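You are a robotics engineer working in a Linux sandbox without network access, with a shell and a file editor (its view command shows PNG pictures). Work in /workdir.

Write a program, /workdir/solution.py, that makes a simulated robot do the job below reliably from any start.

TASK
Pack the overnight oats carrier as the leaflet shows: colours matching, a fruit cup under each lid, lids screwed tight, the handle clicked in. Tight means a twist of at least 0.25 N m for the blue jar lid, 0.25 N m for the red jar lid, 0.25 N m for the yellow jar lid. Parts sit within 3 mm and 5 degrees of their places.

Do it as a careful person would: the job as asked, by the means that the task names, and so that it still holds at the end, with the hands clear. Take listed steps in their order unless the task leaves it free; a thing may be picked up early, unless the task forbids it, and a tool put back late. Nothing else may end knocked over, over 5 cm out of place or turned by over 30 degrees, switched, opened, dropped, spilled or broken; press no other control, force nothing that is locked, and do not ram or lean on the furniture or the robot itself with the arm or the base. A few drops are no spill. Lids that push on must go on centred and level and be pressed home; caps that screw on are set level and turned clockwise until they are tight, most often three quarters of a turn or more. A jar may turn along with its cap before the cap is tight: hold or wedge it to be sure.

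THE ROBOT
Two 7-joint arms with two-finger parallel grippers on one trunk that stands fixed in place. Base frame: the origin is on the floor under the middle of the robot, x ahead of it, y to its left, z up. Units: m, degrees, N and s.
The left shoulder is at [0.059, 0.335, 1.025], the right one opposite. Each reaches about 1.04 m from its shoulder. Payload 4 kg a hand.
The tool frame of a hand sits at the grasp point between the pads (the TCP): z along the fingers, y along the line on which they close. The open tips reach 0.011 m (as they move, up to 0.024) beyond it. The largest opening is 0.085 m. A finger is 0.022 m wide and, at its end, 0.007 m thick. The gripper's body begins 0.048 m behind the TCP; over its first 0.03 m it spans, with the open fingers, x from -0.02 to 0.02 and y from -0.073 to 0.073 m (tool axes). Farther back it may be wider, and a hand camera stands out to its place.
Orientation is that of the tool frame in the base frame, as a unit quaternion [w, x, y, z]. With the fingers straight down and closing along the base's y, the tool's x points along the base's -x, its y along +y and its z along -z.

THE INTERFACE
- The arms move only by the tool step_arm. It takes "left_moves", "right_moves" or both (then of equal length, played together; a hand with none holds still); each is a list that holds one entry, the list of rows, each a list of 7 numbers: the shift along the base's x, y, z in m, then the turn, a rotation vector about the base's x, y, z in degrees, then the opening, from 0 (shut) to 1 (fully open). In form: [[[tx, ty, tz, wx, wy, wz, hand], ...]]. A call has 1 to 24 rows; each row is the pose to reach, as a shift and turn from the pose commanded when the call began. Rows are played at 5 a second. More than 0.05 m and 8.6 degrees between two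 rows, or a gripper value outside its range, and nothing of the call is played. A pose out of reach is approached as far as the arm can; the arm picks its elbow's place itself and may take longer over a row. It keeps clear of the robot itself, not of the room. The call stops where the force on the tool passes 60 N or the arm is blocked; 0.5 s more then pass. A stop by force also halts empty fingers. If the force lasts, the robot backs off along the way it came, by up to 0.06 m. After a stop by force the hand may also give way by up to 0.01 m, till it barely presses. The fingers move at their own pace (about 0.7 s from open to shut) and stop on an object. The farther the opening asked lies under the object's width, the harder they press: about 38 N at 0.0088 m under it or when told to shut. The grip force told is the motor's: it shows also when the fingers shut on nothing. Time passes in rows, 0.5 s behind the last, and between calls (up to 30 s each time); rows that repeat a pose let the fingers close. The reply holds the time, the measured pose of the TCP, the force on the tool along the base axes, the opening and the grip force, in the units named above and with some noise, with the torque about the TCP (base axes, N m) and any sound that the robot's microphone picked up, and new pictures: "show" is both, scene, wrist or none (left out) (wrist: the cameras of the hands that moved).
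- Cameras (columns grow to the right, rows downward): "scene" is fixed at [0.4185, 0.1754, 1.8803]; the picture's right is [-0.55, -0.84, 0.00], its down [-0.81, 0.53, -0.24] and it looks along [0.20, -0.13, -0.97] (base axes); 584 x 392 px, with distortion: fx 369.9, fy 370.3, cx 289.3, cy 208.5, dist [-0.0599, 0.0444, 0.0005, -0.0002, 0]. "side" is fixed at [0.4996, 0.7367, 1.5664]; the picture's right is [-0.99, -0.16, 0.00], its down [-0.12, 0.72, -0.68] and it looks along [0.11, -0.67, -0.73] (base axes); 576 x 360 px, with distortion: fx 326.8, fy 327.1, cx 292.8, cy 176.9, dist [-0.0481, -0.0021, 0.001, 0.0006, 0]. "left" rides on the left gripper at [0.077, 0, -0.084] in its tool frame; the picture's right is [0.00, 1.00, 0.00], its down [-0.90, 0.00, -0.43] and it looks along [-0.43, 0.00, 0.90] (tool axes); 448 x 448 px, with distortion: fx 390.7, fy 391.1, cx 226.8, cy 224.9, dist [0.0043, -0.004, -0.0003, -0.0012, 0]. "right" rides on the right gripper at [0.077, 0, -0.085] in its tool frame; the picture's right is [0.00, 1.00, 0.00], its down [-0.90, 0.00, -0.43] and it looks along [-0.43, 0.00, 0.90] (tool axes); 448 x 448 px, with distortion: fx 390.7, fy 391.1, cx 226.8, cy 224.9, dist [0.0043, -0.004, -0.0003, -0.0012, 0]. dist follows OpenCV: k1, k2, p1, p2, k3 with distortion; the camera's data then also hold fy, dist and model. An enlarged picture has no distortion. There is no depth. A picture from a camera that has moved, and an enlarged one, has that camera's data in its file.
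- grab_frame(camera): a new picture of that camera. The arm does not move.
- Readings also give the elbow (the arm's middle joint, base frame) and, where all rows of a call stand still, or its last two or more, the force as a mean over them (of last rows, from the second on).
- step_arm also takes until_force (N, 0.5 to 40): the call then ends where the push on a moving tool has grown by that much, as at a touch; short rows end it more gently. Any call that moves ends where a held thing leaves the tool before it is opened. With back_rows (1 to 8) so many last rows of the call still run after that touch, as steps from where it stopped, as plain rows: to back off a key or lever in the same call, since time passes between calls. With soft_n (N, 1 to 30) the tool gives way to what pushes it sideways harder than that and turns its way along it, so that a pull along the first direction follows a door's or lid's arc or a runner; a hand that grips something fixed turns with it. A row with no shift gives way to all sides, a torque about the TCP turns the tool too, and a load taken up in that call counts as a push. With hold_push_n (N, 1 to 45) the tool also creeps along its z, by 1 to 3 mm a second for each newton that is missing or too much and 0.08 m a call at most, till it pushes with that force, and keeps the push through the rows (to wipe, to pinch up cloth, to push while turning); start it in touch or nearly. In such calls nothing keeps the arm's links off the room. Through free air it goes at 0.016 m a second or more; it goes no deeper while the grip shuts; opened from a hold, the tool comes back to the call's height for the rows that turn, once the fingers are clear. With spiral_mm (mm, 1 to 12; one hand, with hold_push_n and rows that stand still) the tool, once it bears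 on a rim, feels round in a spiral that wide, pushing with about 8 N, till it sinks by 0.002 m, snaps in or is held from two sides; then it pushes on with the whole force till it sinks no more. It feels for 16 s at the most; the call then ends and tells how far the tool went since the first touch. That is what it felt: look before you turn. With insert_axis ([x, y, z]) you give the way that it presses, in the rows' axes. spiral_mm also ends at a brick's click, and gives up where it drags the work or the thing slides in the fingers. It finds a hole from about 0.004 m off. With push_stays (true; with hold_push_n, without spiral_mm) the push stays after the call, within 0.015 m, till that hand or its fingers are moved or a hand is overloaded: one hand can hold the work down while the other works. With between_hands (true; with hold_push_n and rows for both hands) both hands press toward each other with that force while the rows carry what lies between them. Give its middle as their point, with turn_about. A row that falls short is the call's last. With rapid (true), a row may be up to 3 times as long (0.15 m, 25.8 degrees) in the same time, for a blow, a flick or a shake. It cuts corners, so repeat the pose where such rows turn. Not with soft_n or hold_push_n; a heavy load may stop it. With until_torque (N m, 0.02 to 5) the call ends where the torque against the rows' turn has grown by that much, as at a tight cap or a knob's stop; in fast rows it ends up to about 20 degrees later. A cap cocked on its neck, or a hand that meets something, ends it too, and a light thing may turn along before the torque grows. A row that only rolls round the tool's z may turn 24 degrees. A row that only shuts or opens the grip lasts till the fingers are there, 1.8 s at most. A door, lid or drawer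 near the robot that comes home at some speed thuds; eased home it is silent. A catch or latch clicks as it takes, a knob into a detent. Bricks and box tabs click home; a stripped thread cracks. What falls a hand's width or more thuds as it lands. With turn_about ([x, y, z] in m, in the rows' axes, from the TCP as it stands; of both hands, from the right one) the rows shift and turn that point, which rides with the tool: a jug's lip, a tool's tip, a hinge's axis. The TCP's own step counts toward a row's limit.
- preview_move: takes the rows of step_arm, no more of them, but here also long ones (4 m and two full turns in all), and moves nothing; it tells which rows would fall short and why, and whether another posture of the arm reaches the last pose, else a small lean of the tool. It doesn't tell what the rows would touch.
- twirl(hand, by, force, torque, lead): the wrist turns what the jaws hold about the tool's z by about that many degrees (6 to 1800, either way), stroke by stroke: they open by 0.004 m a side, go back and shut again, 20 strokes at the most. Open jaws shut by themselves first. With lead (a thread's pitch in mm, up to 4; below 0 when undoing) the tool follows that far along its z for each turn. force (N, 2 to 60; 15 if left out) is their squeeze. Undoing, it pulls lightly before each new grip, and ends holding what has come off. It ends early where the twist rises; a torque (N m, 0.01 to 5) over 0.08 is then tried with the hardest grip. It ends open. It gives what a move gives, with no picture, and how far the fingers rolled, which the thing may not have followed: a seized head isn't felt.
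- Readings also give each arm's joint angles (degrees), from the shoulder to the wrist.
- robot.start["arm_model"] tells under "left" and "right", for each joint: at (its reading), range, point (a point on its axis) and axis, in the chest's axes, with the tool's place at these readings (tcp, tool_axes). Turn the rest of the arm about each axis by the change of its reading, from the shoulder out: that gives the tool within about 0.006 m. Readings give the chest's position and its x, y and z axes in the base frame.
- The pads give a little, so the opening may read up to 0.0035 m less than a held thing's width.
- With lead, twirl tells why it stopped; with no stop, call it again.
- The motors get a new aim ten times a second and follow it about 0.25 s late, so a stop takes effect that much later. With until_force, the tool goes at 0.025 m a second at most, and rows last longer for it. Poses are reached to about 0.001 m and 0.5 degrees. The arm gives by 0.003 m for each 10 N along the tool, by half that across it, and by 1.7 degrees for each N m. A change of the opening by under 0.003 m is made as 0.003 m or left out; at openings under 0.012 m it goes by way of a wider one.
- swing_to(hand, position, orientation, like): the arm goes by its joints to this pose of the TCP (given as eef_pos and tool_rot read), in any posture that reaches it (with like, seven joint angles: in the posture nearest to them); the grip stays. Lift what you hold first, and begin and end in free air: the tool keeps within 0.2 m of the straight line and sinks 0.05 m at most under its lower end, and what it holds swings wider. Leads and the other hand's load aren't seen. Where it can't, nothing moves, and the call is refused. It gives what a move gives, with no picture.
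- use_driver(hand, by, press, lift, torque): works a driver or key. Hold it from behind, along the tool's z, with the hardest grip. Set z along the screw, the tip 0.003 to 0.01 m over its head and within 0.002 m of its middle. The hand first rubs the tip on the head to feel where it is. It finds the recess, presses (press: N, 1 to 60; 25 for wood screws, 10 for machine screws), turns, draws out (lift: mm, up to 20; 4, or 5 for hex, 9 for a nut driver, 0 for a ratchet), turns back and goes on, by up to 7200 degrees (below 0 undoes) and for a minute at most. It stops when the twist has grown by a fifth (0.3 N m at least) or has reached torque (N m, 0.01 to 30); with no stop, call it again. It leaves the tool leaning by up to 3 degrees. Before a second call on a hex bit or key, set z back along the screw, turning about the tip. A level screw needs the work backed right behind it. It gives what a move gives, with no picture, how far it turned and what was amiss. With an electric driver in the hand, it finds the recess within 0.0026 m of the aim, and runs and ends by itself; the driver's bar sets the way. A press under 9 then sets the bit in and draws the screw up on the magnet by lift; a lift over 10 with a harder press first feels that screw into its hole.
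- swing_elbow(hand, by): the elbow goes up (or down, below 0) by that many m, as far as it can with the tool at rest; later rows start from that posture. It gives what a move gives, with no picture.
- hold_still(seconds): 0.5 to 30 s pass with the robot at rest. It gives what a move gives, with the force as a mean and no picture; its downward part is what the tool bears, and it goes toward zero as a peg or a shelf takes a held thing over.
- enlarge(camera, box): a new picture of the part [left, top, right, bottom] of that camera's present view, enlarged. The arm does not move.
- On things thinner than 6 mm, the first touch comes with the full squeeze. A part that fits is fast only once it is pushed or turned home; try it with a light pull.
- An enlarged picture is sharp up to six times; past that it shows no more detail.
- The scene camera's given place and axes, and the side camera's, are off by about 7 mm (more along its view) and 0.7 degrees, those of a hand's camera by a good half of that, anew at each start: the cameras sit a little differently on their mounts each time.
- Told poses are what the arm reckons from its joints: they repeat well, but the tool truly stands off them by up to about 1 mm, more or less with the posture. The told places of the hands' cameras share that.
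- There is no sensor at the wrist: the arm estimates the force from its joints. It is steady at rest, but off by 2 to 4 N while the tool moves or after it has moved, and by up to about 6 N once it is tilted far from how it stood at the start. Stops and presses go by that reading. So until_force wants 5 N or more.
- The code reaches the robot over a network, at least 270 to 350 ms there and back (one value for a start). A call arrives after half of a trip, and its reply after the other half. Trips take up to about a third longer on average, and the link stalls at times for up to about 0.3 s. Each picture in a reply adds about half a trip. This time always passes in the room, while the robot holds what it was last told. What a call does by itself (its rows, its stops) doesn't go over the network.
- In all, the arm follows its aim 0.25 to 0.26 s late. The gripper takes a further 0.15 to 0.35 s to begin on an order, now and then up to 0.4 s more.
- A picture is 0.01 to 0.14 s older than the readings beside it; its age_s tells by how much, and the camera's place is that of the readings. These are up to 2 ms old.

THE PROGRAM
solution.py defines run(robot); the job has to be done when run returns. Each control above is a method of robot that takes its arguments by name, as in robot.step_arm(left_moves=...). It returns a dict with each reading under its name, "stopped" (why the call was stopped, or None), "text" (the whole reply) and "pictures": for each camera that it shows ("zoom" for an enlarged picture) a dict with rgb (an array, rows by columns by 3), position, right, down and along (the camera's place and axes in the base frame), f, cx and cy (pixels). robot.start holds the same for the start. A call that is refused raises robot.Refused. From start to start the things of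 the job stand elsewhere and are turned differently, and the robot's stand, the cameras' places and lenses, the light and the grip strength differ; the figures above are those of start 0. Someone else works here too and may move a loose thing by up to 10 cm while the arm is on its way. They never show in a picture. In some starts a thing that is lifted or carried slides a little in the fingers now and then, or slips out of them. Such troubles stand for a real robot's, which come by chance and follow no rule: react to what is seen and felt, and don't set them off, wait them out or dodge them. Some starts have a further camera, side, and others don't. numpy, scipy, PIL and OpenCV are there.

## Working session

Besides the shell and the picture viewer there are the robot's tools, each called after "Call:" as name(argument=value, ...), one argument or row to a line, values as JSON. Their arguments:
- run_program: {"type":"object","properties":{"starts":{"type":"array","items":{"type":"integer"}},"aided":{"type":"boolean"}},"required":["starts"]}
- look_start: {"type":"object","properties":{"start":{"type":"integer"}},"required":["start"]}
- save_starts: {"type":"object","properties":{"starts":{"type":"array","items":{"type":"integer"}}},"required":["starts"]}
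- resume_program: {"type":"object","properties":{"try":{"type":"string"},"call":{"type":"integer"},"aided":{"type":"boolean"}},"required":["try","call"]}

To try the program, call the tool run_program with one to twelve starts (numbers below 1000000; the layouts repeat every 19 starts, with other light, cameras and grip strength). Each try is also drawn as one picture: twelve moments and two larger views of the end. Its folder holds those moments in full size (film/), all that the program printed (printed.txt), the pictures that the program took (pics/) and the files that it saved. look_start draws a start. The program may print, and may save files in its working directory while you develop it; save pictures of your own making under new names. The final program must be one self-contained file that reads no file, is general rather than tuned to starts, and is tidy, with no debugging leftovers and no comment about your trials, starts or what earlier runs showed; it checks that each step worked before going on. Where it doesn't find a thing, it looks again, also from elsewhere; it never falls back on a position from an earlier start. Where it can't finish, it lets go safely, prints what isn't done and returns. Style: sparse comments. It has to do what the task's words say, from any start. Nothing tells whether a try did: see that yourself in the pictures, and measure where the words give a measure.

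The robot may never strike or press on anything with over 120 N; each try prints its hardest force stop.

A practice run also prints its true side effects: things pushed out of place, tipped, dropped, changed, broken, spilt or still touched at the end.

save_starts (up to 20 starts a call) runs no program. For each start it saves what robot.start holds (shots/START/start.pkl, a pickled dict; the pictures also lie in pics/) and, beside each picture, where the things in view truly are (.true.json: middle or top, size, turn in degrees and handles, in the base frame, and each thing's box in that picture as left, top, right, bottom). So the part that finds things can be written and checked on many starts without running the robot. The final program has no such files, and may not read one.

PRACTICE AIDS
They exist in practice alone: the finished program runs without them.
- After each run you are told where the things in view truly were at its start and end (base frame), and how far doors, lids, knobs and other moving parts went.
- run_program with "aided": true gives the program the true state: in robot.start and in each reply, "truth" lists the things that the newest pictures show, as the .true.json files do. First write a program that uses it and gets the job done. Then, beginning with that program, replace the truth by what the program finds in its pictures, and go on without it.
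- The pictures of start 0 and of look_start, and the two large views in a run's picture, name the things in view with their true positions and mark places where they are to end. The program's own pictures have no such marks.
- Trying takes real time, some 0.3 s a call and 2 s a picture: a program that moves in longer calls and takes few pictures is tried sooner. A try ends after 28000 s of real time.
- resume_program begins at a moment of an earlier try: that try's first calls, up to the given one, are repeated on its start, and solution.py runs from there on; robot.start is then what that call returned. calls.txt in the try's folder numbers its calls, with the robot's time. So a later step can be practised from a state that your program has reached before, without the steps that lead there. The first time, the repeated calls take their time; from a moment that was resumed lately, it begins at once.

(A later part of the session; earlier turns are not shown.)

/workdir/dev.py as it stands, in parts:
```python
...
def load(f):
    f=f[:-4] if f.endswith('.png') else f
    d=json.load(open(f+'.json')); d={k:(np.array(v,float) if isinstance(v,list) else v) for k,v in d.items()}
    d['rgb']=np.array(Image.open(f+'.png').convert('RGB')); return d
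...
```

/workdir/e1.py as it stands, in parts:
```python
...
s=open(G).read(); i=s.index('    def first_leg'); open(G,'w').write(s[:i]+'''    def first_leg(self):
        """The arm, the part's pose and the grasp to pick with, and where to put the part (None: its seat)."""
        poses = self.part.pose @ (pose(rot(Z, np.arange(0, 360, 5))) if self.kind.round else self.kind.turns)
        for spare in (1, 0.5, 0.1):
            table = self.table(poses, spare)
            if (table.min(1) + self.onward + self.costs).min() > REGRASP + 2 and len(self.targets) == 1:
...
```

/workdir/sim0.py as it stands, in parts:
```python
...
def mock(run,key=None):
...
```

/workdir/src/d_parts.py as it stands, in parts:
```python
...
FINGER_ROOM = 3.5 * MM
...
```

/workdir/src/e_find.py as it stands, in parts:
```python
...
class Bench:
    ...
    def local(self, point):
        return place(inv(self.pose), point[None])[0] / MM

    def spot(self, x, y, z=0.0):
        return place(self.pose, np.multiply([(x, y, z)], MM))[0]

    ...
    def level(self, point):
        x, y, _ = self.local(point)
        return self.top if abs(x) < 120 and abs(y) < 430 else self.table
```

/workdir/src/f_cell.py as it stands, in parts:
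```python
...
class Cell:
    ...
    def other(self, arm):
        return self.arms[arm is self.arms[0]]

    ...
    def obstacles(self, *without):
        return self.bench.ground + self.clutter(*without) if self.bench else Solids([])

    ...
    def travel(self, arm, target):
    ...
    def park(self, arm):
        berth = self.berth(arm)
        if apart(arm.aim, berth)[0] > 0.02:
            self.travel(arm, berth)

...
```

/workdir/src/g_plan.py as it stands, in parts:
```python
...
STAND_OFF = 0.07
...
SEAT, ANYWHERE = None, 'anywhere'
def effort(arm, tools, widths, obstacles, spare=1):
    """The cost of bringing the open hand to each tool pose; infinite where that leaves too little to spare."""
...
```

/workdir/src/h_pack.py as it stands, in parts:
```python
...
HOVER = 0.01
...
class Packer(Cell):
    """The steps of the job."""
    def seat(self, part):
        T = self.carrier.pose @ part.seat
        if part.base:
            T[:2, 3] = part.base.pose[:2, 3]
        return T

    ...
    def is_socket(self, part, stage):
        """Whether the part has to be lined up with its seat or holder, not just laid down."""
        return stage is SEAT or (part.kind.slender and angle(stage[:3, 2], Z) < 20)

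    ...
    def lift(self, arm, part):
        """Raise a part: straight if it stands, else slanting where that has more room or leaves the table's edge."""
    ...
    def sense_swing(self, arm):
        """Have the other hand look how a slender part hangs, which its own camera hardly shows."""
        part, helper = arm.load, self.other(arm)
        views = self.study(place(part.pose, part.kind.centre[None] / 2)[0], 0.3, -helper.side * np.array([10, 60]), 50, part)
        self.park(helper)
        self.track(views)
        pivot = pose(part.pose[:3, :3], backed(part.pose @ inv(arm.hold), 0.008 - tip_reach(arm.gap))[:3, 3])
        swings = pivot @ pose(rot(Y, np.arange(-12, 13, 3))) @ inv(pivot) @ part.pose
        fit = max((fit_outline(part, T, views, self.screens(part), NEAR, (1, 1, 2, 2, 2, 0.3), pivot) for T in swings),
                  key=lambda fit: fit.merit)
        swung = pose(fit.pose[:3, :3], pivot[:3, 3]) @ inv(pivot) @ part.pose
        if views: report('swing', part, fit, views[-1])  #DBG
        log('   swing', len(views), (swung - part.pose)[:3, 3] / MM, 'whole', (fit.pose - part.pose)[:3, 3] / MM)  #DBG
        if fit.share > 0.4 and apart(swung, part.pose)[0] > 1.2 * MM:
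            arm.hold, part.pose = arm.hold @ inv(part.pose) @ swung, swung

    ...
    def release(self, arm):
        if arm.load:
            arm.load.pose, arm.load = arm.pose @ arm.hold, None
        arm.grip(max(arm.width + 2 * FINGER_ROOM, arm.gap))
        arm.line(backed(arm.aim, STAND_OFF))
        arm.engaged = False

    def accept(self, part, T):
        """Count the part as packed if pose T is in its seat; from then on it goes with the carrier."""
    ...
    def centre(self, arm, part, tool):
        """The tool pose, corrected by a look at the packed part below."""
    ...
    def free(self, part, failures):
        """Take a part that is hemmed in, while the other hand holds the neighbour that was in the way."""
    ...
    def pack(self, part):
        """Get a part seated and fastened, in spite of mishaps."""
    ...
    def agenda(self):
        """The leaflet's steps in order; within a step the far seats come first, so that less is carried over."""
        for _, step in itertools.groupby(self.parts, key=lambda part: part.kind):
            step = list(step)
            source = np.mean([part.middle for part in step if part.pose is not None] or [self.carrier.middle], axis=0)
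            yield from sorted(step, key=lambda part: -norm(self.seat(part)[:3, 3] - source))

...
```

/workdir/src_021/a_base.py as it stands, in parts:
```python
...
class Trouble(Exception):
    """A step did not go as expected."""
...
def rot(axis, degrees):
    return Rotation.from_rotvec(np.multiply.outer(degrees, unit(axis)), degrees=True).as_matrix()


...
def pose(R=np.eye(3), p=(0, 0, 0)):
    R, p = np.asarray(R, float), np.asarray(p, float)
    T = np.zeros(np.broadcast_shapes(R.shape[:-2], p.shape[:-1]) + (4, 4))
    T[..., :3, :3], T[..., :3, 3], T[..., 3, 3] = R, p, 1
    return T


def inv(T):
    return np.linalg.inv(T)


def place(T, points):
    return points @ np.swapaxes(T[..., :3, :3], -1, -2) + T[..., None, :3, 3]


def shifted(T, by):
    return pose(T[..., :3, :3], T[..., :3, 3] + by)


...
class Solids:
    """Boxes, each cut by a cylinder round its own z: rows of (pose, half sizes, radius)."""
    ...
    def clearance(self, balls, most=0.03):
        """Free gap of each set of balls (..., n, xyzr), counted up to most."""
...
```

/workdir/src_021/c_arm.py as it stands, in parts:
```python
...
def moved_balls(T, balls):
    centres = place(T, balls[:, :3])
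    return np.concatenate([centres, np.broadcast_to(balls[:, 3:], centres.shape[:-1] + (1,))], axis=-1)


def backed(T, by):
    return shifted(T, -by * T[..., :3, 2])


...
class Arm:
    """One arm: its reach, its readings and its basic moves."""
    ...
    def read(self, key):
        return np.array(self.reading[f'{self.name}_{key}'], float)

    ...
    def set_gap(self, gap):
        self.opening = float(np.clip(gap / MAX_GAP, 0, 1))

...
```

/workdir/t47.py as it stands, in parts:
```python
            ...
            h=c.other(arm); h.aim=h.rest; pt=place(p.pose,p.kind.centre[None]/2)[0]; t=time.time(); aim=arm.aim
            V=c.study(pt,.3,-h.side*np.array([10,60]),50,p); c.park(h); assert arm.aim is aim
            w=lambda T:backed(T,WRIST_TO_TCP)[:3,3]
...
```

```bash
cd /workdir && cat src/g_plan.py src/y_debug.py src/z_run.py && cat build.py && cat sim0.py
```

```text
# ---------------------------------------------------------------- choosing grasps

STAND_OFF = 0.07
REGRASP = 3.0
DROPS = (0, 5 * MM, 10 * MM)
SEAT, ANYWHERE = None, 'anywhere'


def effort(arm, tools, widths, obstacles, spare=1):
    """The cost of bringing the open hand to each tool pose; infinite where that leaves too little to spare."""
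    lean = angle(tools[..., :3, 2], -Z)
    strain = np.max([arm.strain(T) for T in (tools, backed(tools, STAND_OFF), shifted(tools, 0.04 * Z))]
                    + [arm.strain(shifted(tools, 0.12 * Z)) - 0.3], axis=0)
    room, least = np.where((lean < 78 - 8 * spare) & (strain < 1.08 - 0.08 * spare), 8 * MM, 0), (0.1 + 1.4 * spare) * MM
    for width, back in itertools.product(np.unique(widths), (0, 0.02, 0.045)):
        left = (room > least) & (widths == width)
        if left.any():
            balls = moved_balls(backed(tools[left], back), gripper_balls(width + 2 * FINGER_ROOM))
            room[left] = np.minimum(room[left], obstacles.clearance(balls, 8 * MM))
    return np.where(room > least, strain ** 2 + (lean / 55) ** 2 + 2 * (1 - room / (8 * MM)) ** 2, np.inf)


def free_spots(part, bench, things):
    """A few clear places on the board or before it: near the part, and where both arms reach."""
    grid = [(x, y) for x in (-70, 0, 60) for y in range(-380, 381, 20)] + [(-160, y) for y in range(-300, 301, 20)]
    spots = np.array([bench.spot(x, y) for x, y in grid])
    spots = spots[things.clearance(as_balls(spots[:, None] + 0.02 * Z), 0.1) > 0.058]
    chosen = []
    for aim in (part.middle, bench.spot(-160, 0), bench.spot(-70, 200), bench.spot(-70, -200), bench.spot(0, 290)):
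        chosen += [spot for spot in sorted(spots, key=lambda spot: norm(spot - aim))
                   if all(norm(spot - other) > 0.05 for other in chosen)][:1]
    return chosen


def stages(part, stances, bench, things):
    """Poses in which the part may be set down, given its stances and the turns after which they repeat."""
    kind = part.kind
    for spot, (stance, period) in itertools.product(free_spots(part, bench, things), stances):
        for yaw in range(0, period, 45):
            T = pose(rot(Z, yaw) @ stance[:3, :3])
            T[:2, 3] = spot[:2] - place(T, kind.centre[None])[0, :2]
            T[2, 3] = bench.level(spot) - place(T, kind.hull)[:, 2].min()
            if bench.bears(place(T, kind.hull)) and things.clearance(moved_balls(T, kind.balls)) > 0.012:
                yield T


def handle_stages(part, bench, things):
    """The handle lies flat beside the carrier; with its bar over the board's edge it can be taken from behind."""
    for side, (x, y, yaw) in itertools.product((1, -1), ((-135, 295, 0), (80, 295, 180), (0, 230, 90), (0, 340, -90))):
        T = pose(bench.pose[:3, :3] @ rot(Z, side * yaw) @ rot(Y, -90), bench.spot(x, side * y, 9)) @ pose(p=-part.kind.centre)
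        if things.clearance(moved_balls(T, part.kind.balls)) > 0.008:
            yield T


def random_grasps(part, rng, count=60000):
    """Grasps from above across any of a part's solids: tool poses, widths, and costs that grow away from its middle."""
    solids = part.kind.solids
    rows = rng.integers(len(solids.rows), size=count)
    frames, half, axes = solids.frames[rows], solids.half[rows], np.eye(3)[rng.integers(3, size=count)]
    widths, radial = 2 * dot(half, axes), (solids.radius[rows] <= half[:, 0]) & (axes[:, 2] == 0)
    points = rng.uniform(-0.75, 0.75, (count, 3)) * half * np.where(radial[:, None], Z, 1 - axes)
    closing = (rot(Z, rng.uniform(0, 360, count) * radial) @ axes[..., None])[..., 0] * rng.choice((1, -1), (count, 1))
    along = unit(np.cross(closing, rng.normal(size=(count, 3))))
    grasps = frames @ pose(np.stack([np.cross(closing, along), closing, along], -1), points)
    costs = norm(grasps[:, :3, 3] - part.kind.centre) / 0.03
    keep = (widths < MAX_GAP - 3 * FINGER_ROOM) & (angle((part.pose @ grasps)[:, :3, 2], -Z) < 70)
    for width in np.unique(widths[keep]):
        some = keep & (widths == width)
        grasps[some] = backed(grasps[some], tip_reach(width) - 4 * MM)
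        keep[some] = solids.clearance(moved_balls(grasps[some], gripper_balls(width + 2 * FINGER_ROOM)), 3 * MM) > 2 * MM
    return grasps[keep], widths[keep], costs[keep]


class Planner:
    """Finds the cheapest chain of grasps that takes a part to its seat."""

    def __init__(self, cell, part, failures, arms=None, lifted=None):
        self.cell, self.part, self.kind, self.arms = cell, part, part.kind, arms or cell.arms
        self.obstacles, self.clutter = cell.obstacles(part, lifted), cell.clutter(part)
        self.rng = np.random.default_rng(failures)
        self.jitter = functools.partial(self.rng.uniform, 0, 0.3 * failures)
        self.costs = self.kind.costs + self.jitter((len(self.arms), len(self.kind.costs)))
        self.targets, self.values = [SEAT], np.zeros(1)
        self.onward = self.table(cell.seat(part) @ self.kind.turns).min(1)[None]

    def table(self, poses, spare=1):
        """The effort of holding the part, by arm, pose and grasp."""
        tools = poses[:, None] @ self.kind.grasps
        return np.array([effort(arm, tools, self.kind.widths, self.obstacles, spare) for arm in self.arms])

    def risk(self, T):
        """The price of a stage near the table's edge."""
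        return 1.5 * (self.cell.bench.level(place(T, self.kind.centre[None])[0]) < self.cell.bench.top)

    def add_stages(self):
        if self.part.holder is not None:
            self.targets += list(self.part.holder @ pose(rot(Z, np.arange(0, 360, 45 if self.kind.twin is not None else 360))))
        if self.part.tint == SLATE:
            self.targets += handle_stages(self.part, self.cell.bench, self.clutter)
        else:
            self.targets += stages(self.part, self.kind.rests[self.kind.slender:], self.cell.bench, self.clutter)
        tables = np.array([self.onward[0]] + [self.table(T @ self.kind.turns).min(1) for T in self.targets[1:]])
        prices = REGRASP + np.array([self.risk(T) for T in self.targets[1:]])
        self.values = np.r_[0, np.full(len(prices), np.inf)]
        for _ in range(4):
            self.onward = tables + self.values[:, None, None]
            self.values[1:] = prices + (tables[1:] + self.onward.min(0) + self.costs).min((1, 2))

    def first_leg(self):
        """The arm, grasp and width to pick with, and where to put the part: a stage, its SEAT or ANYWHERE."""
        poses = self.part.pose @ (pose(rot(Z, np.arange(0, 360, 5))) if self.kind.round else self.kind.turns)
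        for spare in (1, 0.5, 0.1):
            table = self.table(poses, spare)
            if (table.min(1) + self.onward + self.costs).min() > REGRASP + 2 and len(self.targets) == 1:
                self.add_stages()
            total = table.min(1) + self.onward + self.costs
            target, arm, grasp = np.unravel_index(total.argmin(), total.shape)
            log('plan', self.part.name, self.arms[arm].name, 'spare', spare, 'target', target, 'of', len(self.targets), 'cost', total.min(), 'pick', table[arm, :, grasp].min(), 'g', self.kind.costs[grasp], self.kind.grasps[grasp][:3, 3] / MM, angle(self.kind.grasps[grasp][:3, 2], -Z))  #DBG
            if np.isfinite(total.min()):
                self.part.pose = poses[table[arm, :, grasp].argmin()]
                return self.arms[arm], self.kind.grasps[grasp], self.kind.widths[grasp], self.targets[target]
            rescue = self.rescue(spare) if spare < 1 else None
            if rescue:
                return rescue
        raise Trouble('no grasp reaches it')

    def rescue(self, spare):
        """Any grasp at all, for a part that has fallen where the usual ones do not reach."""
        grasps, widths, costs = random_grasps(self.part, self.rng)
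        table = costs + [effort(arm, self.part.pose @ grasps, widths, self.obstacles, spare) for arm in self.arms]
        if np.isinf(table.min(initial=np.inf)):
            return None
        resting = shifted(np.array(self.targets[1:]).reshape(-1, 1, 1, 4, 4), DROPS[-1] * Z)
        resting = resting @ self.kind.turns[::5 if self.kind.round else 1, None]
        for arm, row in zip(self.arms, table):
            best = np.argsort(row)[:min(100, np.isfinite(row).sum())]
            onward = effort(arm, resting @ grasps[best], widths[best], self.obstacles, 0.5) + self.values[1:, None, None]
            row[best] += onward.min((0, 1), initial=20) - 20
        arm, grasp = np.unravel_index(table.argmin(), table.shape)
        log('rescue', self.part.name, self.arms[arm].name, spare, np.isfinite(table).sum(), table.min(), widths[grasp] / MM, grasps[grasp][:3, 3] / MM, grasps[grasp][:3, 2])  #DBG
        return self.arms[arm], grasps[grasp], widths[grasp], ANYWHERE

    def resting_place(self, arm):
        """The best stage, with a free way to it, for a part that is in the hand; at worst it is left to tip over."""
        self.add_stages()
        stances = [(pose(rot(rot(Z, 45 * k) @ X, 25 * (k > 0))) @ arm.aim @ arm.hold, 360) for k in range(9)]
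        options = [(shifted(T, drop * Z), min(value, 20) + drop / (2 * MM))
                   for T, value in zip(self.targets[1:], self.values[1:]) for drop in DROPS]
        options += [(T, 20 + self.risk(T) + (place(T, self.kind.centre[None])[0, 2] - self.cell.bench.table) / 0.01)
                    for T in stages(self.part, stances, self.cell.bench, self.clutter)]
        tools = np.array([T for T, _ in options]).reshape(-1, 1, 4, 4) @ self.kind.turns @ inv(arm.hold)
        costs = effort(arm, tools, arm.width, self.obstacles, 0.5)
        totals = costs.min(1) + [value for _, value in options] + self.jitter(len(options))
        for i in np.argsort(totals)[:min(12, np.isfinite(totals).sum())]:
            if self.cell.way(arm, shifted(tools[i, costs[i].argmin()], (self.kind.depth + 0.04) * Z)):
                log('resting place', totals[i], options[i][0][:3, 3] / MM, angle(options[i][0][:3, 2], Z))  #DBG
                return options[i][0]
        raise Trouble('there is no place to set it down')


import sys, time, pickle
RESUME = None
DROP = None
SKIP = lambda part: False
np.set_printoptions(suppress=True, linewidth=220, precision=2)
DBG = dict(n=0, views=[], truth={}, t0=time.time(), sim=0, last=None)
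OUT_FILE = open('out.txt', 'w', buffering=1)
def log(*a):
    print(f"[{DBG['n']} {DBG['sim']:.0f}s {time.time() - DBG['t0']:.0f}]", *[np.round(x, 2) if isinstance(x, (np.ndarray, float)) else x for x in a], file=OUT_FILE)
def trace(arm, control, options, reply):
    if DBG['n'] > DBG.get('limit', 1e9): raise Enough()
    if arm: DBG.setdefault('j', []).append([arm.side, *arm.read('joint angles')])
    DBG['n'] += 1; DBG['sim'] = reply.get('time', DBG['sim']); DBG['last'] = reply
    for t in reply.get('truth') or []:
        k = t['name'] + (('L' if t['centre'][1] > DBG['truth'].get('carry handle', t)['centre'][1] else 'R') if 'ice' in t['name'] else '')
        DBG['truth'][k] = t
    if control == 'enlarge': DBG['pic'] = reply['pictures']['zoom']
    extra = [l for l in reply.get('text', '').split('\n') if not l.startswith(('left_', 'right_', 'time', 'chest', 'left joints', 'right joints', 'truth'))]
    if control not in ('enlarge', 'swing_to', 'hold_still') and (reply.get('stopped') or extra or set(options) - {'left_moves', 'right_moves'}):
        log('   ', control, arm.name, {k: v for k, v in options.items() if 'moves' not in k}, 'F', arm.read('ft_force'), 'T', arm.read('ft_torque'), 'gap', arm.gap / MM, ' | '.join(extra).replace('; the commanded pose is now the measured one', '').replace('; the commanded pose now lies on the row\'s line, as far along as the tool got', '').replace('the force on the tool changed by as much as was asked', 'touch')[:300])
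def keep(view, arm):
    view.index = len(DBG['views'])
    DBG['views'].append(dict(tag='', hand=arm.name, pic={**DBG['pic'], 'rgb': cv2.imencode('.png', DBG['pic']['rgb'])[1].tobytes()}, tool=view.tool, gap=view.gap, mount=arm.mount, call=DBG['n'], fits=[], truth=DBG['last'].get('truth')))
def report(what, part, fit, view=None):
    if not fit: return log(what, part.name, 'NOT FOUND')
    if view is not None: DBG['views'][view.index]['fits'].append((what, part.name, fit.pose))
    h = part.kind.hull; c = place(fit.pose, ((h.min(0) + h.max(0)) / 2)[None])[0]
    w = part.name.split(); key = {'jar': 'oats', 'pack': 'ice'}.get(w[-1], w[-1]); pre = {'blue': 'blue', 'red': 'rasp', 'yellow': 'banana'}[w[0]] if key == 'cup' else '' if key in ('ice', 'handle', 'carrier') else w[0]
    L = [t for t in DBG['truth'].values() if key in t['name'] and t['name'].startswith(pre)]
    t = min(L, key=lambda t: norm(t['centre'] - c)) if L else None
    log(what, part.name, f'v{view.index}' if view is not None else '', f'share {fit.share:.2f} n {fit.found:.0f} w {fit.witnesses}', (c / MM).round(1), 'tilt', angle(fit.pose[:3, 2], Z).round(1), 'yaw', heading(fit.pose[:3, 0]).round(1), *(('err', ((c - t['centre']) / MM).round(1), t['tilt']) if t else ()))
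def snapshot(c, tag):
    import copy
    log('SNAP', tag)
    DBG.setdefault('snaps', {})[DBG['n']] = copy.deepcopy(dict(
        arms=[{k: getattr(a, k) for k in ('opening', 'mount', 'cast', 'width', 'bias', 'aim', 'trust', 'reading') if k != 'reading'} for a in c.arms],
        parts=[{k: getattr(p, k) for k in ('pose', 'packed', 'tight', 'holder', 'proud', 'turned')} for p in [c.carrier] + c.parts],
        bench=c.bench.pose, n=DBG['n']))
def resumed(c):
    if not RESUME: return False
    for o, d in zip(c.arms + [c.carrier] + c.parts, RESUME['arms'] + RESUME['parts']): o.__dict__.update(d)
    c.bench = Bench(RESUME['bench'] @ pose(p=-39 * MM * X)); c.bench.unseen = Solids([]); DBG['n'] = RESUME['n']
    for p in c.parts:
        if p.holder is not None: c.bench.furniture += p.kind.holders.at(p.holder)
    return True
def dump(robot):
    s = {k: v for k, v in robot.start.items() if k != 'pictures'}
    s['pictures'] = {h: {**robot.start['pictures'][h], 'rgb': np.zeros((448, 448, 0))} for h in HANDS}
    pickle.dump(dict(log=DBG['views'], snaps=DBG.get('snaps'), start=s, truth=robot.start.get('truth'), joints=DBG.get('j')), open('log.pkl', 'wb'))


def induce(c, arm, path):
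    DBG.setdefault('rng', np.random.default_rng(int(c.carrier.pose[0, 3] * 1e8) if arm.load else 0)) if arm.load else None
    if not (DROP and arm.load) or arm.load.name in DBG.setdefault('dropped', []): return
    DBG['dropped'].append(arm.load.name)
    if not DROP(arm.load): return
    way = np.r_[0, np.cumsum(norm(np.diff(path[:, :3, 3], axis=0)))]
    u = np.random.default_rng(int(c.carrier.pose[0, 3] * 1e8) + DBG['n']).uniform(.1, .9)
    arm.follow(path[:max(2, np.searchsorted(way, u * way[-1]))], .015)
    arm.grip(arm.gap + 7 * MM); arm.load.pose = arm.pose @ arm.hold
    log('INDUCED', arm.load.name, round(u, 2), arm.load.middle / MM)
    raise Trouble('induced: the held thing left the tool')
class Enough(Exception): pass
def stress(c, part):
    if part.base and not part.base.packed: return
    n = DBG['n']; DBG['limit'] = n + 170
    try: c.pack(part); log('OUTCOME', part.name, 'ok', DBG['n'] - n); DBG['limit'] = 1e9
    except (Trouble, Enough) as e:
        log('OUTCOME', part.name, 'FAILED', DBG['n'] - n); DBG['limit'] = 1e9
        for a in c.arms: c.withdraw(a)
        if part.pose is None: part.pose = pose(p=(0, 2, 0)); part.packed = False; DBG.setdefault('lost', []).append(part)




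def run(robot):
    if RESUME: robot.start = {**RESUME['start'], **robot.start, 'pictures': RESUME['start']['pictures']}  #DBG
    trace(None, 'swing_to', {}, robot.start); DBG['n'] = 0  #DBG
    import atexit, traceback; DBG['robot'] = robot  #DBG
    packer = Packer(robot)
    for step in (packer.work, *(functools.partial(packer.withdraw, arm) for arm in packer.arms)):
        try:
            step()
        except Exception as reason:  # Whatever stopped the work, the hands still have to let go.
            print(f'Stopped: {reason}')
            log('STOPPED', reason, '' if isinstance(reason, Trouble) else traceback.format_exc()[-900:])  #DBG
    dump(robot)  #DBG
    undone = [part.name for part in packer.parts if not part.done]
    print('Not done: ' + ', '.join(undone) if undone else 'The carrier is packed.')
import glob,sys,pickle,base64
final='final' in sys.argv
out=''
for f in sorted(glob.glob('src/*.py')):
    if final and 'debug' in f: continue
    out+=''.join(l for l in open(f) if not(final and '#DBG' in l))
if 'resume' in sys.argv:
    D=pickle.load(open(f'runs/{sys.argv[2]}/log.pkl','rb')); S=dict(D['snaps'][int(sys.argv[3])],start=D['start'])
    out=out.replace('RESUME = None','import base64; RESUME = pickle.loads(base64.b64decode(%r))'%base64.b64encode(pickle.dumps(S)))
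open('solution.py','w').write(out.rstrip()+'\n'); compile(out,'solution.py','exec'); print(len(out.splitlines()),'lines')
"offline kinematic mock: no pictures"
import pickle,sys
exec(open('solution.py').read().replace("open('out.txt', 'w', buffering=1)","sys.stdout"))
DROP=None
class R: start=pickle.load(open('shots/0/start.pkl','rb'))
def mock(run,key=None):
    global RESUME
    D=pickle.load(open(f'runs/{run}/log.pkl','rb')); ks=sorted(D['snaps']); RESUME=D['snaps'][ks[0] if key is None else key]
    Arm.aim=np.eye(4); c=Packer(R); resumed(c)
    for a in c.arms:
        a.aim=a.rest
    Arm.pose=property(lambda s:s.aim); Arm.gap=property(lambda s:s.opening*MAX_GAP)
    def follow(s,path,*a,**k): s.aim=path[-1]
    Arm.follow=follow
    Arm.wound=False
    class V:
        def __init__(s,a): s.tool=a.aim; s.eye=(a.aim@CAMERA)[:3,3]
    Arm.snap=lambda s:V(s); Arm.swing_home=lambda s:None
    return c
```

```bash
cd /workdir && sed -i 's/-helper.side \* np.array(\[10, 60\])/-helper.side * np.array([10, 85])/' src/h_pack.py && sed -i 's/np.array(\[10,60\])/np.array([10,85])/' t47.py && python3 build.py && time python3 t47.py 2>&1 | tail -40
```

```text
2109 lines
39 blue spoon right [(-55, 50, 0.15, np.float64(0.36), 0.0), (-110, 50, 0.0, np.float64(0.43), 0.0)] 0
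39 red spoon right [(-61, 50, 0.11, np.float64(0.31), 0.0), (-116, 50, 0.22, np.float64(0.4), 0.0)] 0
39 yellow spoon left [(47, 50, 0.03, np.float64(0.52), 0.0), (102, 50, 0.24, np.float64(0.58), 0.0)] 0
39 yellow spoon right [(-66, 49, 0.08, np.float64(0.33), 0.0), (-121, 49, 0.49, np.float64(0.44), 0.0)] 0
39 handle left [(54, 49, 0.07, np.float64(0.31), 0.05), (109, 49, 0.13, np.float64(0.42), 0.0)] 0
39 handle right [(-62, 49, 0.13, np.float64(0.33), 0.05), (-117, 49, 0.12, np.float64(0.46), 0.01)] 0
40 blue spoon left [(63, 50, 0.15, np.float64(0.55), 0.0), (118, 50, 0.25, np.float64(0.65), 0.0)] 0
40 blue spoon right [(-52, 50, 0.12, np.float64(0.35), 0.0), (-107, 49, 0.05, np.float64(0.41), 0.0)] 0
40 red spoon right [(-57, 50, 0.02, np.float64(0.36), 0.0), (-112, 50, 0.16, np.float64(0.43), 0.0)] 0
40 yellow spoon left [(51, 50, 0.12, np.float64(0.49), 0.0), (106, 50, 0.04, np.float64(0.56), 0.0)] 0
40 yellow spoon right [(-63, 50, 0.15, np.float64(0.36), 0.0), (-118, 50, 0.25, np.float64(0.47), 0.0)] 0
40 handle left [(58, 50, 0.04, np.float64(0.32), 0.05), (113, 50, 0.07, np.float64(0.44), 0.0)] 0
40 handle right [(-58, 50, 0.04, np.float64(0.32), 0.05), (-113, 50, 0.07, np.float64(0.44), 0.0)] 0
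49 blue spoon left [(66, 50, 0.08, np.float64(0.52), 0.0), (121, 50, 0.49, np.float64(0.63), 0.0)] 0
49 blue spoon right [(-47, 50, 0.03, np.float64(0.39), 0.0), (-102, 50, 0.24, np.float64(0.44), 0.0)] 0
49 red spoon right [(-54, 50, 0.27, np.float64(0.36), 0.0), (-109, 50, 0.22, np.float64(0.4), 0.0)] 0
49 yellow spoon left [(55, 50, 0.15, np.float64(0.45), 0.0), (110, 50, 0.0, np.float64(0.53), 0.0)] 0
49 yellow spoon right [(-59, 50, 0.07, np.float64(0.36), 0.0), (-114, 49, 0.08, np.float64(0.45), 0.0)] 0
49 handle left [(62, 50, 0.13, np.float64(0.33), 0.05), (117, 49, 0.12, np.float64(0.46), 0.01)] 0
49 handle right [(-54, 50, 0.07, np.float64(0.31), 0.05), (-109, 49, 0.14, np.float64(0.42), 0.0)] 0
41 blue spoon left [(69, 50, 0.07, np.float64(0.47), 0.0), (124, 49, 0.8, np.float64(0.58), 0.0)] 0
41 blue spoon right [(-43, 50, 0.13, np.float64(0.43), 0.0), (-98, 50, 0.0, np.float64(0.5), 0.0)] 0
41 red spoon left [(64, 50, 0.25, np.float64(0.51), 0.0), (119, 50, 0.37, np.float64(0.61), 0.0)] 0
41 red spoon right [(-50, 50, 0.08, np.float64(0.39), 0.0), (-105, 50, 0.0, np.float64(0.46), 0.0)] 0
41 yellow spoon left [(59, 50, 0.06, np.float64(0.41), 0.0), (114, 50, 0.05, np.float64(0.51), 0.0)] 0
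41 yellow spoon right [(-56, 50, 0.12, np.float64(0.36), 0.0), (-111, 50, 0.02, np.float64(0.43), 0.0)] 0
41 handle left [(65, 50, 0.07, np.float64(0.34), 0.05), (120, 50, 0.27, np.float64(0.48), 0.02)] 0
41 handle right [(-51, 50, 0.1, np.float64(0.3), 0.05), (-106, 49, 0.0, np.float64(0.43), 0.01)] 0
real	0m17.914s
user	0m17.527s
sys	0m0.291s
```

```bash
cd /workdir && cat t46.py t45.py fin.py t41.py; cat src/c_arm.py
```

```text
"how often is a fallen part ungraspable, and who blocks it"
exec(open('sim0.py').read())
import time,collections
log=lambda *a:None
runs=['018_start39','018_start40','018_start41','018_start43','018_start46','018_start49','018_start50','018_start53','018_start55','018_start56','017_start3','017_start13']
N=collections.Counter()
for i in range(int(sys.argv[1]),int(sys.argv[2])):
    rng=np.random.default_rng(i); c=mock(runs[i%12]); order=list(c.agenda()); k=rng.integers(14); p=order[k]
    for q in order[:k]: q.pose=c.seat(q); q.packed=True
    things=Solids(c.obstacles(p).rows[2:]); a,b=p.middle,c.seat(p)[:3,3]
    for n in range(3000):
        ri=rng.integers(p.kind.slender,len(p.kind.rests)); T=pose(rot(Z,rng.uniform(0,360)))@p.kind.rests[ri][0]; u=rng.uniform(); spot=a*u+b*(1-u)+rng.normal(size=3)*.05
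        T[:2,3]=spot[:2]-place(T,p.kind.centre[None])[0,:2]; T[2,3]=c.bench.level(spot)-place(T,p.kind.hull)[:,2].min()
        if c.obstacles(p).clearance(moved_balls(T,p.kind.balls))>-1e-4 and things.clearance(moved_balls(T,p.kind.balls))>.0005: break
    p.pose=T; N['all']+=1
    try: Planner(c,p,0).first_leg()
    except Trouble:
        loose=[q for q in c.known(c.carrier,p) if not q.packed and norm(q.middle-p.middle)<.22]
        free=[(q.name,a.name) for q in loose for a in c.arms if Planner(c,p,0,[a],q).rescue(.5)]
        N['stuck']+=1; print(i,p.name,ri,c.bench.local(p.middle).round(),int(heading(T[:3,2])),free,flush=True)
print(N)
exec(open('fin.py').read())
from mont import mont
np.set_printoptions(suppress=True,precision=2,linewidth=200)
run='021_start1003'; arm,car=calibrated(run,1,'left'); P=lambda n,g=MAX_GAP:view_of(f'runs/{run}/pics/{n}_zoom.png',arm,g)
parts=kit(); h=parts[-1]; V=[P(482),P(484)]
def screens(): return sight_screens([car]+parts[:-1])
def setcar(T):
    car.pose=turned_onto(T,T[:3,2],Z)
    for p in parts[:-1]: p.pose=car.pose@p.seat
def track(V):
    fit=fit_outline(car,car.pose,V,sight_screens(parts[:-1]),NEAR,(5,5,.5,.05,.05,2.5)); setcar(fit.pose); print('carrier',fit.share,fit.found,car.pose[:3,3]/MM,heading(car.pose[:3,0]))
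setcar(car.pose); track([P(533),P(527)]); true=car.pose.copy()
def feet(T): return (place(T,np.array([(0,.124,0),(0,-.124,0)]))/MM).ravel()
h.pose=pose(p=(.8,.05,.754)); fit=fit_outline(h.standing,h.pose,V,screens(),NEAR,(6,6,6,10,10,10)); fit=polish(h,fit,V,screens()); print('inspect',fit.share,feet(fit.pose)); h.pose=fit.pose
ims=[draw(v,[(h,h.pose,screens(),(255,0,255))]) for v in V]
v=P(487,.027); fit=fit_outline(h.standing,h.pose,[v],screens(),FINE,(1,1,.6,.7,.7,1)); print('pick',fit.share,feet(fit.pose)); h.pose=fit.pose
ims.append(draw(v,[(h,h.pose,screens(),(255,0,255))]))
v=P(491,.0196); held=shifted(h.pose,.032*Z); print(inv(held)@v.tool)
for n in (491,494,498,500):
    v=P(n,.0196); tips=v.tool@pose(p=(0,0,tip_reach(.0196)-.008))
    if n>491: held=v.tool@hold; track([v])
    print(n,'prior',feet(held))
    fit=fit_outline(h,held,[v],screens(),FINE,h.kind.give,tips); print(n,'hold',round(fit.share,2),feet(fit.pose),'sockets',feet(true)); hold=inv(v.tool)@fit.pose
    ims.append(draw(v,[(h,fit.pose,screens(),(255,0,255)),(car,car.pose,sight_screens(parts[:-1]),(0,255,0))]))
mont(ims[:3]+ims[3:6],'v/a.png',3,.7)
ims=[]
hold0=None
for n in (491,494,498,500):
    v=P(n,.0196)
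    if hold0 is None: hold0=inv(v.tool)@fit_outline(h,shifted(h.pose,.032*Z),[v],screens(),FINE,h.kind.give,v.tool@pose(p=(0,0,tip_reach(.0196)-.008))).pose
    k=8; im=draw(v,[(h,v.tool@hold0,Solids([]),(255,0,255))],k); im=cv2.dilate(im,np.ones((1,1)))
    for u in v.project(v.visible(h,v.tool@hold0,Solids([]))[:,POINT])[0]: cv2.circle(im,tuple(((u+.5)*k).astype(int)),3,(255,0,255),-1)
    ims.append(im[330*k:448*k,190*k:250*k])
    for r in np.arange(-8,9,2):
        T=v.tool@hold0@pose(p=h.kind.centre)@pose(rot(Y,r))@pose(p=-h.kind.centre)
        f=fit_outline(h,T,[v],screens(),FINE[1:],(.1,.1,.1,.05,.05,.05)); print(n,r,round(f.share,2),f.found,f.due,end=' | ')
    print()
mont(ims,'v/a.png',4,1)
"views from the pictures of a run without logs"
import sys,json,glob,pickle,os
exec(open(os.environ.get('SOL','solution.py')).read().replace("open('out.txt', 'w', buffering=1)","sys.stdout"))
from PIL import Image
class Eye:
    def __init__(s,name): s.name,s.mount,s.cast,s.gap=name,np.eye(4),np.zeros(2),MAX_GAP
def pics(run): return sorted(glob.glob(f'runs/{run}/pics/*_zoom.png'))
def view_of(f,arm,gap=MAX_GAP):
    p={k:np.array(v) if isinstance(v,list) else v for k,v in json.load(open(f[:-3]+'json')).items()}; p['rgb']=np.array(Image.open(f).convert('RGB'))
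    T=camera_pose(p); R=Rotation.from_matrix(T[:3,:3]).as_matrix(); p['right'],p['down'],p['along']=R.T
    arm.gap=gap; v=View(p,arm); v.raw=p['rgb']; return v
def calibrated(run,first,name):
    F=pics(run); arm=Eye(name); car=Part('carrier',carrier_kind())
    fit=spot_carrier(car,view_of(F[0],arm)); car.pose=turned_onto(fit.pose,fit.pose[:3,2],Z)
    ok=calibrate(arm,car,[view_of(f,arm) for f in F[first:first+4]]); print(ok,arm.mount[:3,3]/MM,rotvec(arm.mount[:3,:3]),car.pose[:3,3]/MM)
    return arm,car
def draw(view,items,k=2):
    im=cv2.resize(view.raw,None,fx=k,fy=k,interpolation=cv2.INTER_CUBIC)
    for part,T,others,col in items:
        for u in view.project(view.visible(part,T,others)[:,POINT])[0]: cv2.circle(im,tuple(((u+.5)*k).astype(int)),1,col,-1)
    return im
src=open('t24.py').read(); sys_argv=__import__('sys').argv
exec(src[:src.index('name,ri,n=')]); exec(src[src.index('def chain'):src.index('good=0')])
import off
CASES=(('76',526,167),('77',612,195),('80',594,191),('84',519,167),('86',569,180),('90',592,188),('91',445,139),('93',503,157))
try: P=pickle.load(open('fallen.pkl','rb'))
except: P={}
for s,call,i in CASES:
    run='020_start'+s; c=mock(run,call); part=c.parts[-1]
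    if s not in P:
        V=[v for v in off.views_of(run,[i,i+1,i+2])[0] if v]; part.pose=None; P[s]=search(part,V,c.known(),c.bench,[]).pose; pickle.dump(P,open('fallen.pkl','wb'))
    part.pose=P[s]; t=time.time(); print(s,round(angle(part.pose[:3,2],Z)),chain(c,part),round(time.time()-t),flush=True)
# ---------------------------------------------------------------- arms

UPPER_ARM, FOREARM, WRIST_TO_TCP = 0.4208, 0.3143, 0.3095
MAX_GAP = 0.0853
DOWN = np.diag([1.0, -1.0, -1.0])
CAMERA = pose(rot(Y, -25.5) @ rot(Z, 90), [0.0768, 0, -0.0847])
REST_JOINTS = [-20, 8, 0, 100, 0, 72, 20]


def tip_reach(gap):
    """How far the finger tips stand beyond the TCP at this opening."""
    return min(0.024, np.sqrt(0.05715 ** 2 - (gap / 2 - 0.005) ** 2) - 0.032)


def gripper_balls(gap):
    """The hand as balls (x, y, z, radius) in the tool frame."""
    g, tip = gap / 2 / MM, tip_reach(gap) / MM
    finger = [(x, g + 3.7, tip - back, 3.7) for x in (-7.6, 0, 7.6) for back in (3.5, 9.5, 15.5, 21.5, 27.5, 34)]
    finger += [(x, g + 7.5, tip - back, 5) for x in (-3, 3) for back in (11, 18, 25, 32)]
    finger += [(x, g + y, tip - back, 8) for x in (-7, 7) for y, back in ((8, 44), (16, 49), (24, 51))]
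    for t in np.linspace(0.2, 1, 5):
        finger += [(x, (g + 24) * (1 - t) + (54 + g / 6) * t, (tip - 51) * (1 - t) - (60 + g / 1.8) * t, 9) for x in (-8, 8)]
    for t in (0.3, 0.6):
        finger += [(x, (g + 8) * (1 - t) + 13 * t, (tip - 44) * (1 - t) - 75 * t, 8) for x in (-11.5, 11.5)]
    body = [(x, y, -58, 10) for x in (-9, 9) for y in (-14, 0, 14)]
    body += [(0, y, -82, 21) for y in (-42, -21, 0, 21, 42)]
    body += [(0, 0, -back, r) for back, r in ((122, 42), (150, 42), (190, 45), (230, 48), (270, 52), (310, 58))]
    body += [(79, 0, -99, 22), (53, 0, -113, 10)]
    body += [(-43, y, -back, 17) for y in (-13, 13) for back in (92, 110)]
    body += [(62, y, -150, 21) for y in (-32, 0, 32)]
    return np.array(finger + [(x, -y, z, r) for x, y, z, r in finger] + body) * MM


def as_balls(points):
    return np.concatenate([points, np.zeros_like(points[..., :1])], axis=-1)


def moved_balls(T, balls):
    centres = place(T, balls[:, :3])
    return np.concatenate([centres, np.broadcast_to(balls[:, 3:], centres.shape[:-1] + (1,))], axis=-1)


def backed(T, by):
    return shifted(T, -by * T[..., :3, 2])


def yaw_and_lean(R):
    """Split a tool orientation into a turn about the vertical and a lean that turns with it."""
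    q = Rotation.from_matrix(R @ DOWN).as_quat()
    yaw = wrap(2 * np.degrees(np.arctan2(q[2], q[3])))
    return yaw, rotvec(rot(Z, -yaw) @ R @ DOWN)


def blend(A, B, extra_turn=0, pivot=0.0, step=0.02, level=True):
    """Poses from A to B; the point pivot behind the TCP goes straight, and a level load may stay level."""
    (yaw_a, lean_a), (yaw_b, lean_b) = yaw_and_lean(A[:3, :3]), yaw_and_lean(B[:3, :3])
    turn = wrap(yaw_b - yaw_a) + extra_turn
    n = int(max(norm(A[:3, 3] - B[:3, 3]) / step, (abs(turn) + norm(lean_b - lean_a)) / (step * 300))) + 1
    t = np.linspace(0, 1, n + 1)[:, None]
    if not level:
        lean_a, lean_b = rot(Z, -turn * t[:, 0]) @ lean_a, rot(Z, turn * (1 - t[:, 0])) @ lean_b
    leans = Rotation.from_rotvec(lean_a * (1 - t) + lean_b * t, degrees=True).as_matrix()
    R = rot(Z, yaw_a + turn * t[:, 0]) @ leans @ DOWN
    return backed(pose(R, backed(A, pivot)[:3, 3] * (1 - t) + backed(B, pivot)[:3, 3] * t), -pivot)


def aim_camera(target, direction, distance, roll):
    """Tool poses whose camera looks at target; roll is the heading of the picture's top."""
    along = unit(direction)
    top = rot(Z, roll) @ X
    down = -unit(top - along * dot(top, along)[..., None])
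    R = np.stack(np.broadcast_arrays(np.cross(down, along), down, along), axis=-1)
    return pose(R, target - along * distance) @ inv(CAMERA)


class Arm:
    """One arm: its reach, its readings and its basic moves."""

    def __init__(self, robot, name):
        self.robot, self.name = robot, name
        self.reading = robot.start
        self.shoulder = np.add(robot.start['chest position'], robot.start['arm_model'][name]['point'][0]) + 0.1284 * Z
        self.side = np.sign(self.shoulder[1])
        self.rest = pose(DOWN, self.shoulder + [0.33, 0.12 * self.side, 0.03])
        self.opening = 1.0
        self.mount, self.cast = np.eye(4), np.zeros(2)
        self.load = self.hold = None
        self.width = self.held_gap = 0.0
        self.engaged = self.snapped = False
        self.tries = 0
        self.bias = (camera_pose(robot.start['pictures'][name]) @ inv(CAMERA))[:3, 3] - self.read('eef_pos')
        self.aim, self.trust = self.pose, 0

    def read(self, key):
        return np.array(self.reading[f'{self.name}_{key}'], float)

    @property
    def pose(self):
        R = Rotation.from_quat(np.roll(self.read('tool_rot'), -1)).as_matrix()
        return pose(R, self.read('eef_pos') + self.bias)

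    @property
    def gap(self):
        return float(self.read('finger_gap'))

    @property
    def wound(self):
        joints = self.read('joint angles')
        return abs(joints[0]) > 115 or abs(joints[2]) > 100 or abs(joints[4]) > 140 or joints[5] < 0

    def posture(self, T):
        """Shoulder to wrist distance and the three wrist joints, with the elbow up."""
        x, z = T[..., :3, 0], T[..., :3, 2]
        line = backed(T, WRIST_TO_TCP)[..., :3, 3] - self.shoulder
        reach, line = norm(line), unit(line)
        side = unit(np.cross(Z, line))
        c = np.clip((FOREARM ** 2 + reach ** 2 - UPPER_ARM ** 2) / (2 * FOREARM * reach), -1, 1)[..., None]
        fore = c * line - np.sqrt(1 - c ** 2) * np.cross(line, side)
        hinge = unit(np.cross(fore, z))
        twist = np.degrees(np.arctan2(dot(z, side), dot(z, np.cross(side, fore))))
        roll = np.degrees(np.arctan2(dot(x, hinge), dot(x, np.cross(z, hinge))))
        return reach, twist, angle(fore, z), roll

    def strain(self, T):
        """0 in an easy posture, 1 at the edge of what the arm should be asked to do."""
        reach, twist, bend, roll = self.posture(T)
        return np.max([0 * reach, (reach - 0.64) / 0.085, (0.40 - reach) / 0.10, (np.abs(twist) - 60) / 45,
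                       (35 - bend) / 20, (bend - 90) / 22, (np.abs(roll) - 110) / 48], axis=0)

    def drawn_in(self, T, span):
        """The poses, moved level toward the shoulder wherever the wrist is farther from it than span."""
        line = backed(T, WRIST_TO_TCP)[..., :3, 3] - self.shoulder
        excess = norm(line[..., :2]) - np.sqrt(np.maximum(span ** 2 - line[..., 2] ** 2, 0))
        return shifted(T, -unit(line * [1, 1, 0]) * np.maximum(excess, 0)[..., None])

    def balls(self, gap, padding=0.0):
        """The hand with its load."""
        load = [moved_balls(self.hold, self.load.kind.balls + [0, 0, 0, padding])] if self.load else []
        return np.vstack([gripper_balls(gap), *load])

    @property
    def solids(self):
        hand = Solids([block((25, 70, 50), (0, 0, -30)), block((85, 55, 45), (20, 0, -120)),
                       post(58, -370, -160)]).scaled(MM).at(self.pose)
        return hand + hand.at(pose(p=-0.08 * Z)) if self.load else hand

    def call(self, control, **options):
        try:
            reply = getattr(self.robot, control)(**options)
        except self.robot.Refused as refusal:
            raise Trouble(f'{control} was refused: {refusal}') from None
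        self.reading = {**self.reading, **reply}
        self.snapped |= bool(re.search('heard:.*(snap|click)', reply['text']))
        trace(self, control, options, reply)  #DBG
        return reply

    def snap(self):
        width = self.robot.start['pictures'][self.name]['rgb'].shape[1::-1]
        view = View(self.call('enlarge', camera=self.name, box=[0, 0, *width])['pictures']['zoom'], self)
        # The camera's place is steadier than the readings, and the commanded pose isn't told at all.
        self.bias = self.bias + (view.tool - self.pose)[:3, 3] / 10
        self.trust = min(self.trust + 1, 5)
        log('   aim', twist_to(self.aim, view.tool) * np.r_[[1000] * 3, [57.3] * 3], self.trust, self.bias / MM)  #DBG
        self.aim = nudged(self.aim, twist_to(self.aim, view.tool) / self.trust)
        keep(view, self)  #DBG
        return view

    def resync(self):
        self.aim, self.trust = self.pose, 0

    def play(self, poses, **options):
        """One step_arm call through the poses; tells why it stopped, if it did."""
        twists = [twist_to(self.aim, T) for T in poses]
        rows = [[*twist[:3].tolist(), *np.degrees(twist[3:]).tolist(), self.opening] for twist in twists]
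        stopped = self.call('step_arm', **{f'{self.name}_moves': [rows]}, **options)['stopped']
        self.aim = poses[-1]
        off = apart(self.aim, self.pose)[0]
        if stopped or off > 4 * MM or 'hold_push_n' in options:
            self.resync()
        return stopped or ('fell short' if off > 0.015 else None)

    def follow(self, path, speed=0.04, **options):
        """Run along a path, easing in and out; speed is in m a row."""
        path = np.concatenate([self.aim[None], path])
        twists = np.array([twist_to(A, B) for A, B in zip(path, path[1:])])
        way = np.r_[0, np.cumsum(np.maximum(norm(twists[:, :3]) / speed, np.degrees(norm(twists[:, 3:])) / 7.5) + 1e-6)]
        steps = np.ones(int(way[-1] + 1.6))
        steps[[0, -1]] = 0.7 if len(steps) > 2 else 1
        marks = np.interp(np.cumsum(steps) / steps.sum() * way[-1], way, np.arange(len(way)))
        poses = [nudged(path[i], twists[i] * (u - i)) for u in marks for i in [min(int(u), len(twists) - 1)]]
        for chunk in np.array_split(poses, (len(poses) + 22) // 23):
            first = np.degrees(norm(twist_to(self.aim, chunk[0])[3:])) > 8.3 or apart(self.aim, chunk[0])[0] > 0.048
            lead_in = [nudged(self.aim, twist_to(self.aim, chunk[0]) / 2)] * int(first)
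            stopped = self.play([*lead_in, *chunk], **options)
            if stopped:
                return stopped
        return None

    def line(self, T, speed=0.02, **options):
        return self.follow(T[None], speed, **options)

    def roll(self, by, step, **options):
        """Turn the upright tool about its own axis in rows of step degrees; gives how far, and any stop."""
        before, angles = heading(self.pose[:3, 0]), np.linspace(0, by, int(np.ceil(abs(by) / step)) + 1)[1:]
        stopped = self.play(self.aim @ pose(rot(Z, angles)), **options)
        return wrap(before - heading(self.pose[:3, 0]) - by / 2) + by / 2, stopped

    def set_gap(self, gap):
        self.opening = float(np.clip(gap / MAX_GAP, 0, 1))

    def grip(self, gap):
        self.set_gap(gap)
        self.play([self.aim] * 2)

    def swing_home(self):
        self.call('swing_to', hand=self.name, position=self.rest[:3, 3].tolist(), like=REST_JOINTS,
                  orientation=np.roll(Rotation.from_matrix(self.rest[:3, :3]).as_quat(), 1).tolist())
        self.resync()
```

```bash
cd /workdir && cat > t48.py <<'EOF'
"mock of the free() flow"
exec(open('sim0.py').read())
import time,collections
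log=lambda *a:print('   ',*a) if str(a[0]).startswith(('FREE','rescue','resting')) else None
runs=['018_start39','018_start40','018_start41','018_start43','018_start46','018_start49','018_start50','018_start53','018_start55','018_start56','017_start3','017_start13']
def pick(self,arm,part,grasp,width):
    arm.width=width; self.park(self.other(arm)); arm.set_gap(width+2*FINGER_ROOM); self.travel(arm,backed(part.pose@grasp,STAND_OFF))
    arm.aim=part.pose@grasp; arm.set_gap(width); arm.load,arm.hold,arm.tries=part,inv(grasp),0; self.lift(arm,part); part.pose=arm.aim@arm.hold
    print('  picked',arm.name,part.name)
def put(self,arm,stage):
    part=arm.load; self.park(self.other(arm))
    tools=(self.seat(part) if stage is SEAT else stage)@part.kind.turns@inv(arm.hold)
    costs=effort(arm,tools,arm.width,self.obstacles(part),spare=0)
    if np.isinf(costs.min()): raise Trouble('no fit')
    T=tools[costs.argmin()]; self.travel(arm,shifted(T,(HOVER+.012+part.kind.depth*self.is_socket(part,stage))*Z)); arm.aim=T; self.release(arm)
    print('  put',arm.name,part.name,'SEAT' if stage is SEAT else self.bench.local(part.middle).round())
Packer.pick,Packer.put=pick,put
Packer.inspect=lambda s,p:None
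Packer.verify=lambda s,p,v=():s.accept(p,p.pose)
Packer.fasten=lambda s,p:setattr(p,'tight',True)
Packer.gripping=lambda s,a:True
snapshot=lambda *a:None
Arm.grip=lambda s,g:s.set_gap(g)
for i in map(int,sys.argv[1:]):
    rng=np.random.default_rng(i); c=mock(runs[i%12]); order=list(c.agenda()); k=rng.integers(14); p=order[k]
    for q in order[:k]: q.pose=c.seat(q); q.packed=True
    things=Solids(c.obstacles(p).rows[2:]); a,b=p.middle,c.seat(p)[:3,3]
    for n in range(3000):
        ri=rng.integers(p.kind.slender,len(p.kind.rests)); T=pose(rot(Z,rng.uniform(0,360)))@p.kind.rests[ri][0]; u=rng.uniform(); spot=a*u+b*(1-u)+rng.normal(size=3)*.05
        T[:2,3]=spot[:2]-place(T,p.kind.centre[None])[0,:2]; T[2,3]=c.bench.level(spot)-place(T,p.kind.hull)[:,2].min()
        if c.obstacles(p).clearance(moved_balls(T,p.kind.balls))>-1e-4 and things.clearance(moved_balls(T,p.kind.balls))>.0005: break
    p.pose=T; t=time.time(); print('CASE',i,p.name,c.bench.local(p.middle).round())
    try: c.pack(p); print('OK',[a.load and a.load.name for a in c.arms],round(time.time()-t))
    except Trouble as e: print('FAILED',e,round(time.time()-t))
EOF
timeout 550 python3 t48.py 8 93 166 2>&1 | cut -c1-200 | tail -60
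```

```text
CASE 8 right ice pack [ 86. -43.   9.]
    rescue right ice pack right 0.5 1073 0.39706579578952156 70.0 [ 0.   15.26 -6.16] [ 0.   -0.9   0.44]
    FREE right ice pack by lifting handle
  picked left handle
  picked right right ice pack
    resting place 8.337939270969375 [ 630.53 -259.8   788.04] 0.0
  put right right ice pack [ -70. -260.   34.]
  put left handle [100.  -0. 136.]
  picked right right ice pack
  put right right ice pack SEAT
OK [None, None] 21
CASE 93 yellow spoon [ 89. -84.   6.]
    rescue yellow spoon right 0.5 6 3.062532605971401 24.0 [-20.47   0.    68.12] [0.92 0.   0.38]
    FREE yellow spoon by lifting handle
  picked left handle
  picked right yellow spoon
    resting place 12.88912325433741 [ 630.87 -104.99  760.5 ] 89.99999999999999
  put right yellow spoon [ -70. -260.    6.]
  put left handle [ 99.  -1. 135.]
  picked right yellow spoon
  put right yellow spoon [  15. -194.   56.]
  picked left yellow spoon
  put left yellow spoon SEAT
OK [None, None] 23
CASE 166 red spoon [  69. -107.    6.]
    rescue red spoon right 0.5 2 3.5612495323131195 24.0 [20.37  0.   68.07] [-0.91  0.    0.42]
    FREE red spoon by lifting handle
  picked left handle
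  picked right red spoon
    resting place 13.87012501432833 [ 630.74 -104.25  759.85] 89.99999999999999
  put right red spoon [ -70. -260.    6.]
  put left handle [ 99.  -1. 136.]
  picked right red spoon
  put right red spoon [  15. -306.   54.]
  picked right red spoon
  put right red spoon SEAT
OK [None, None] 21
```

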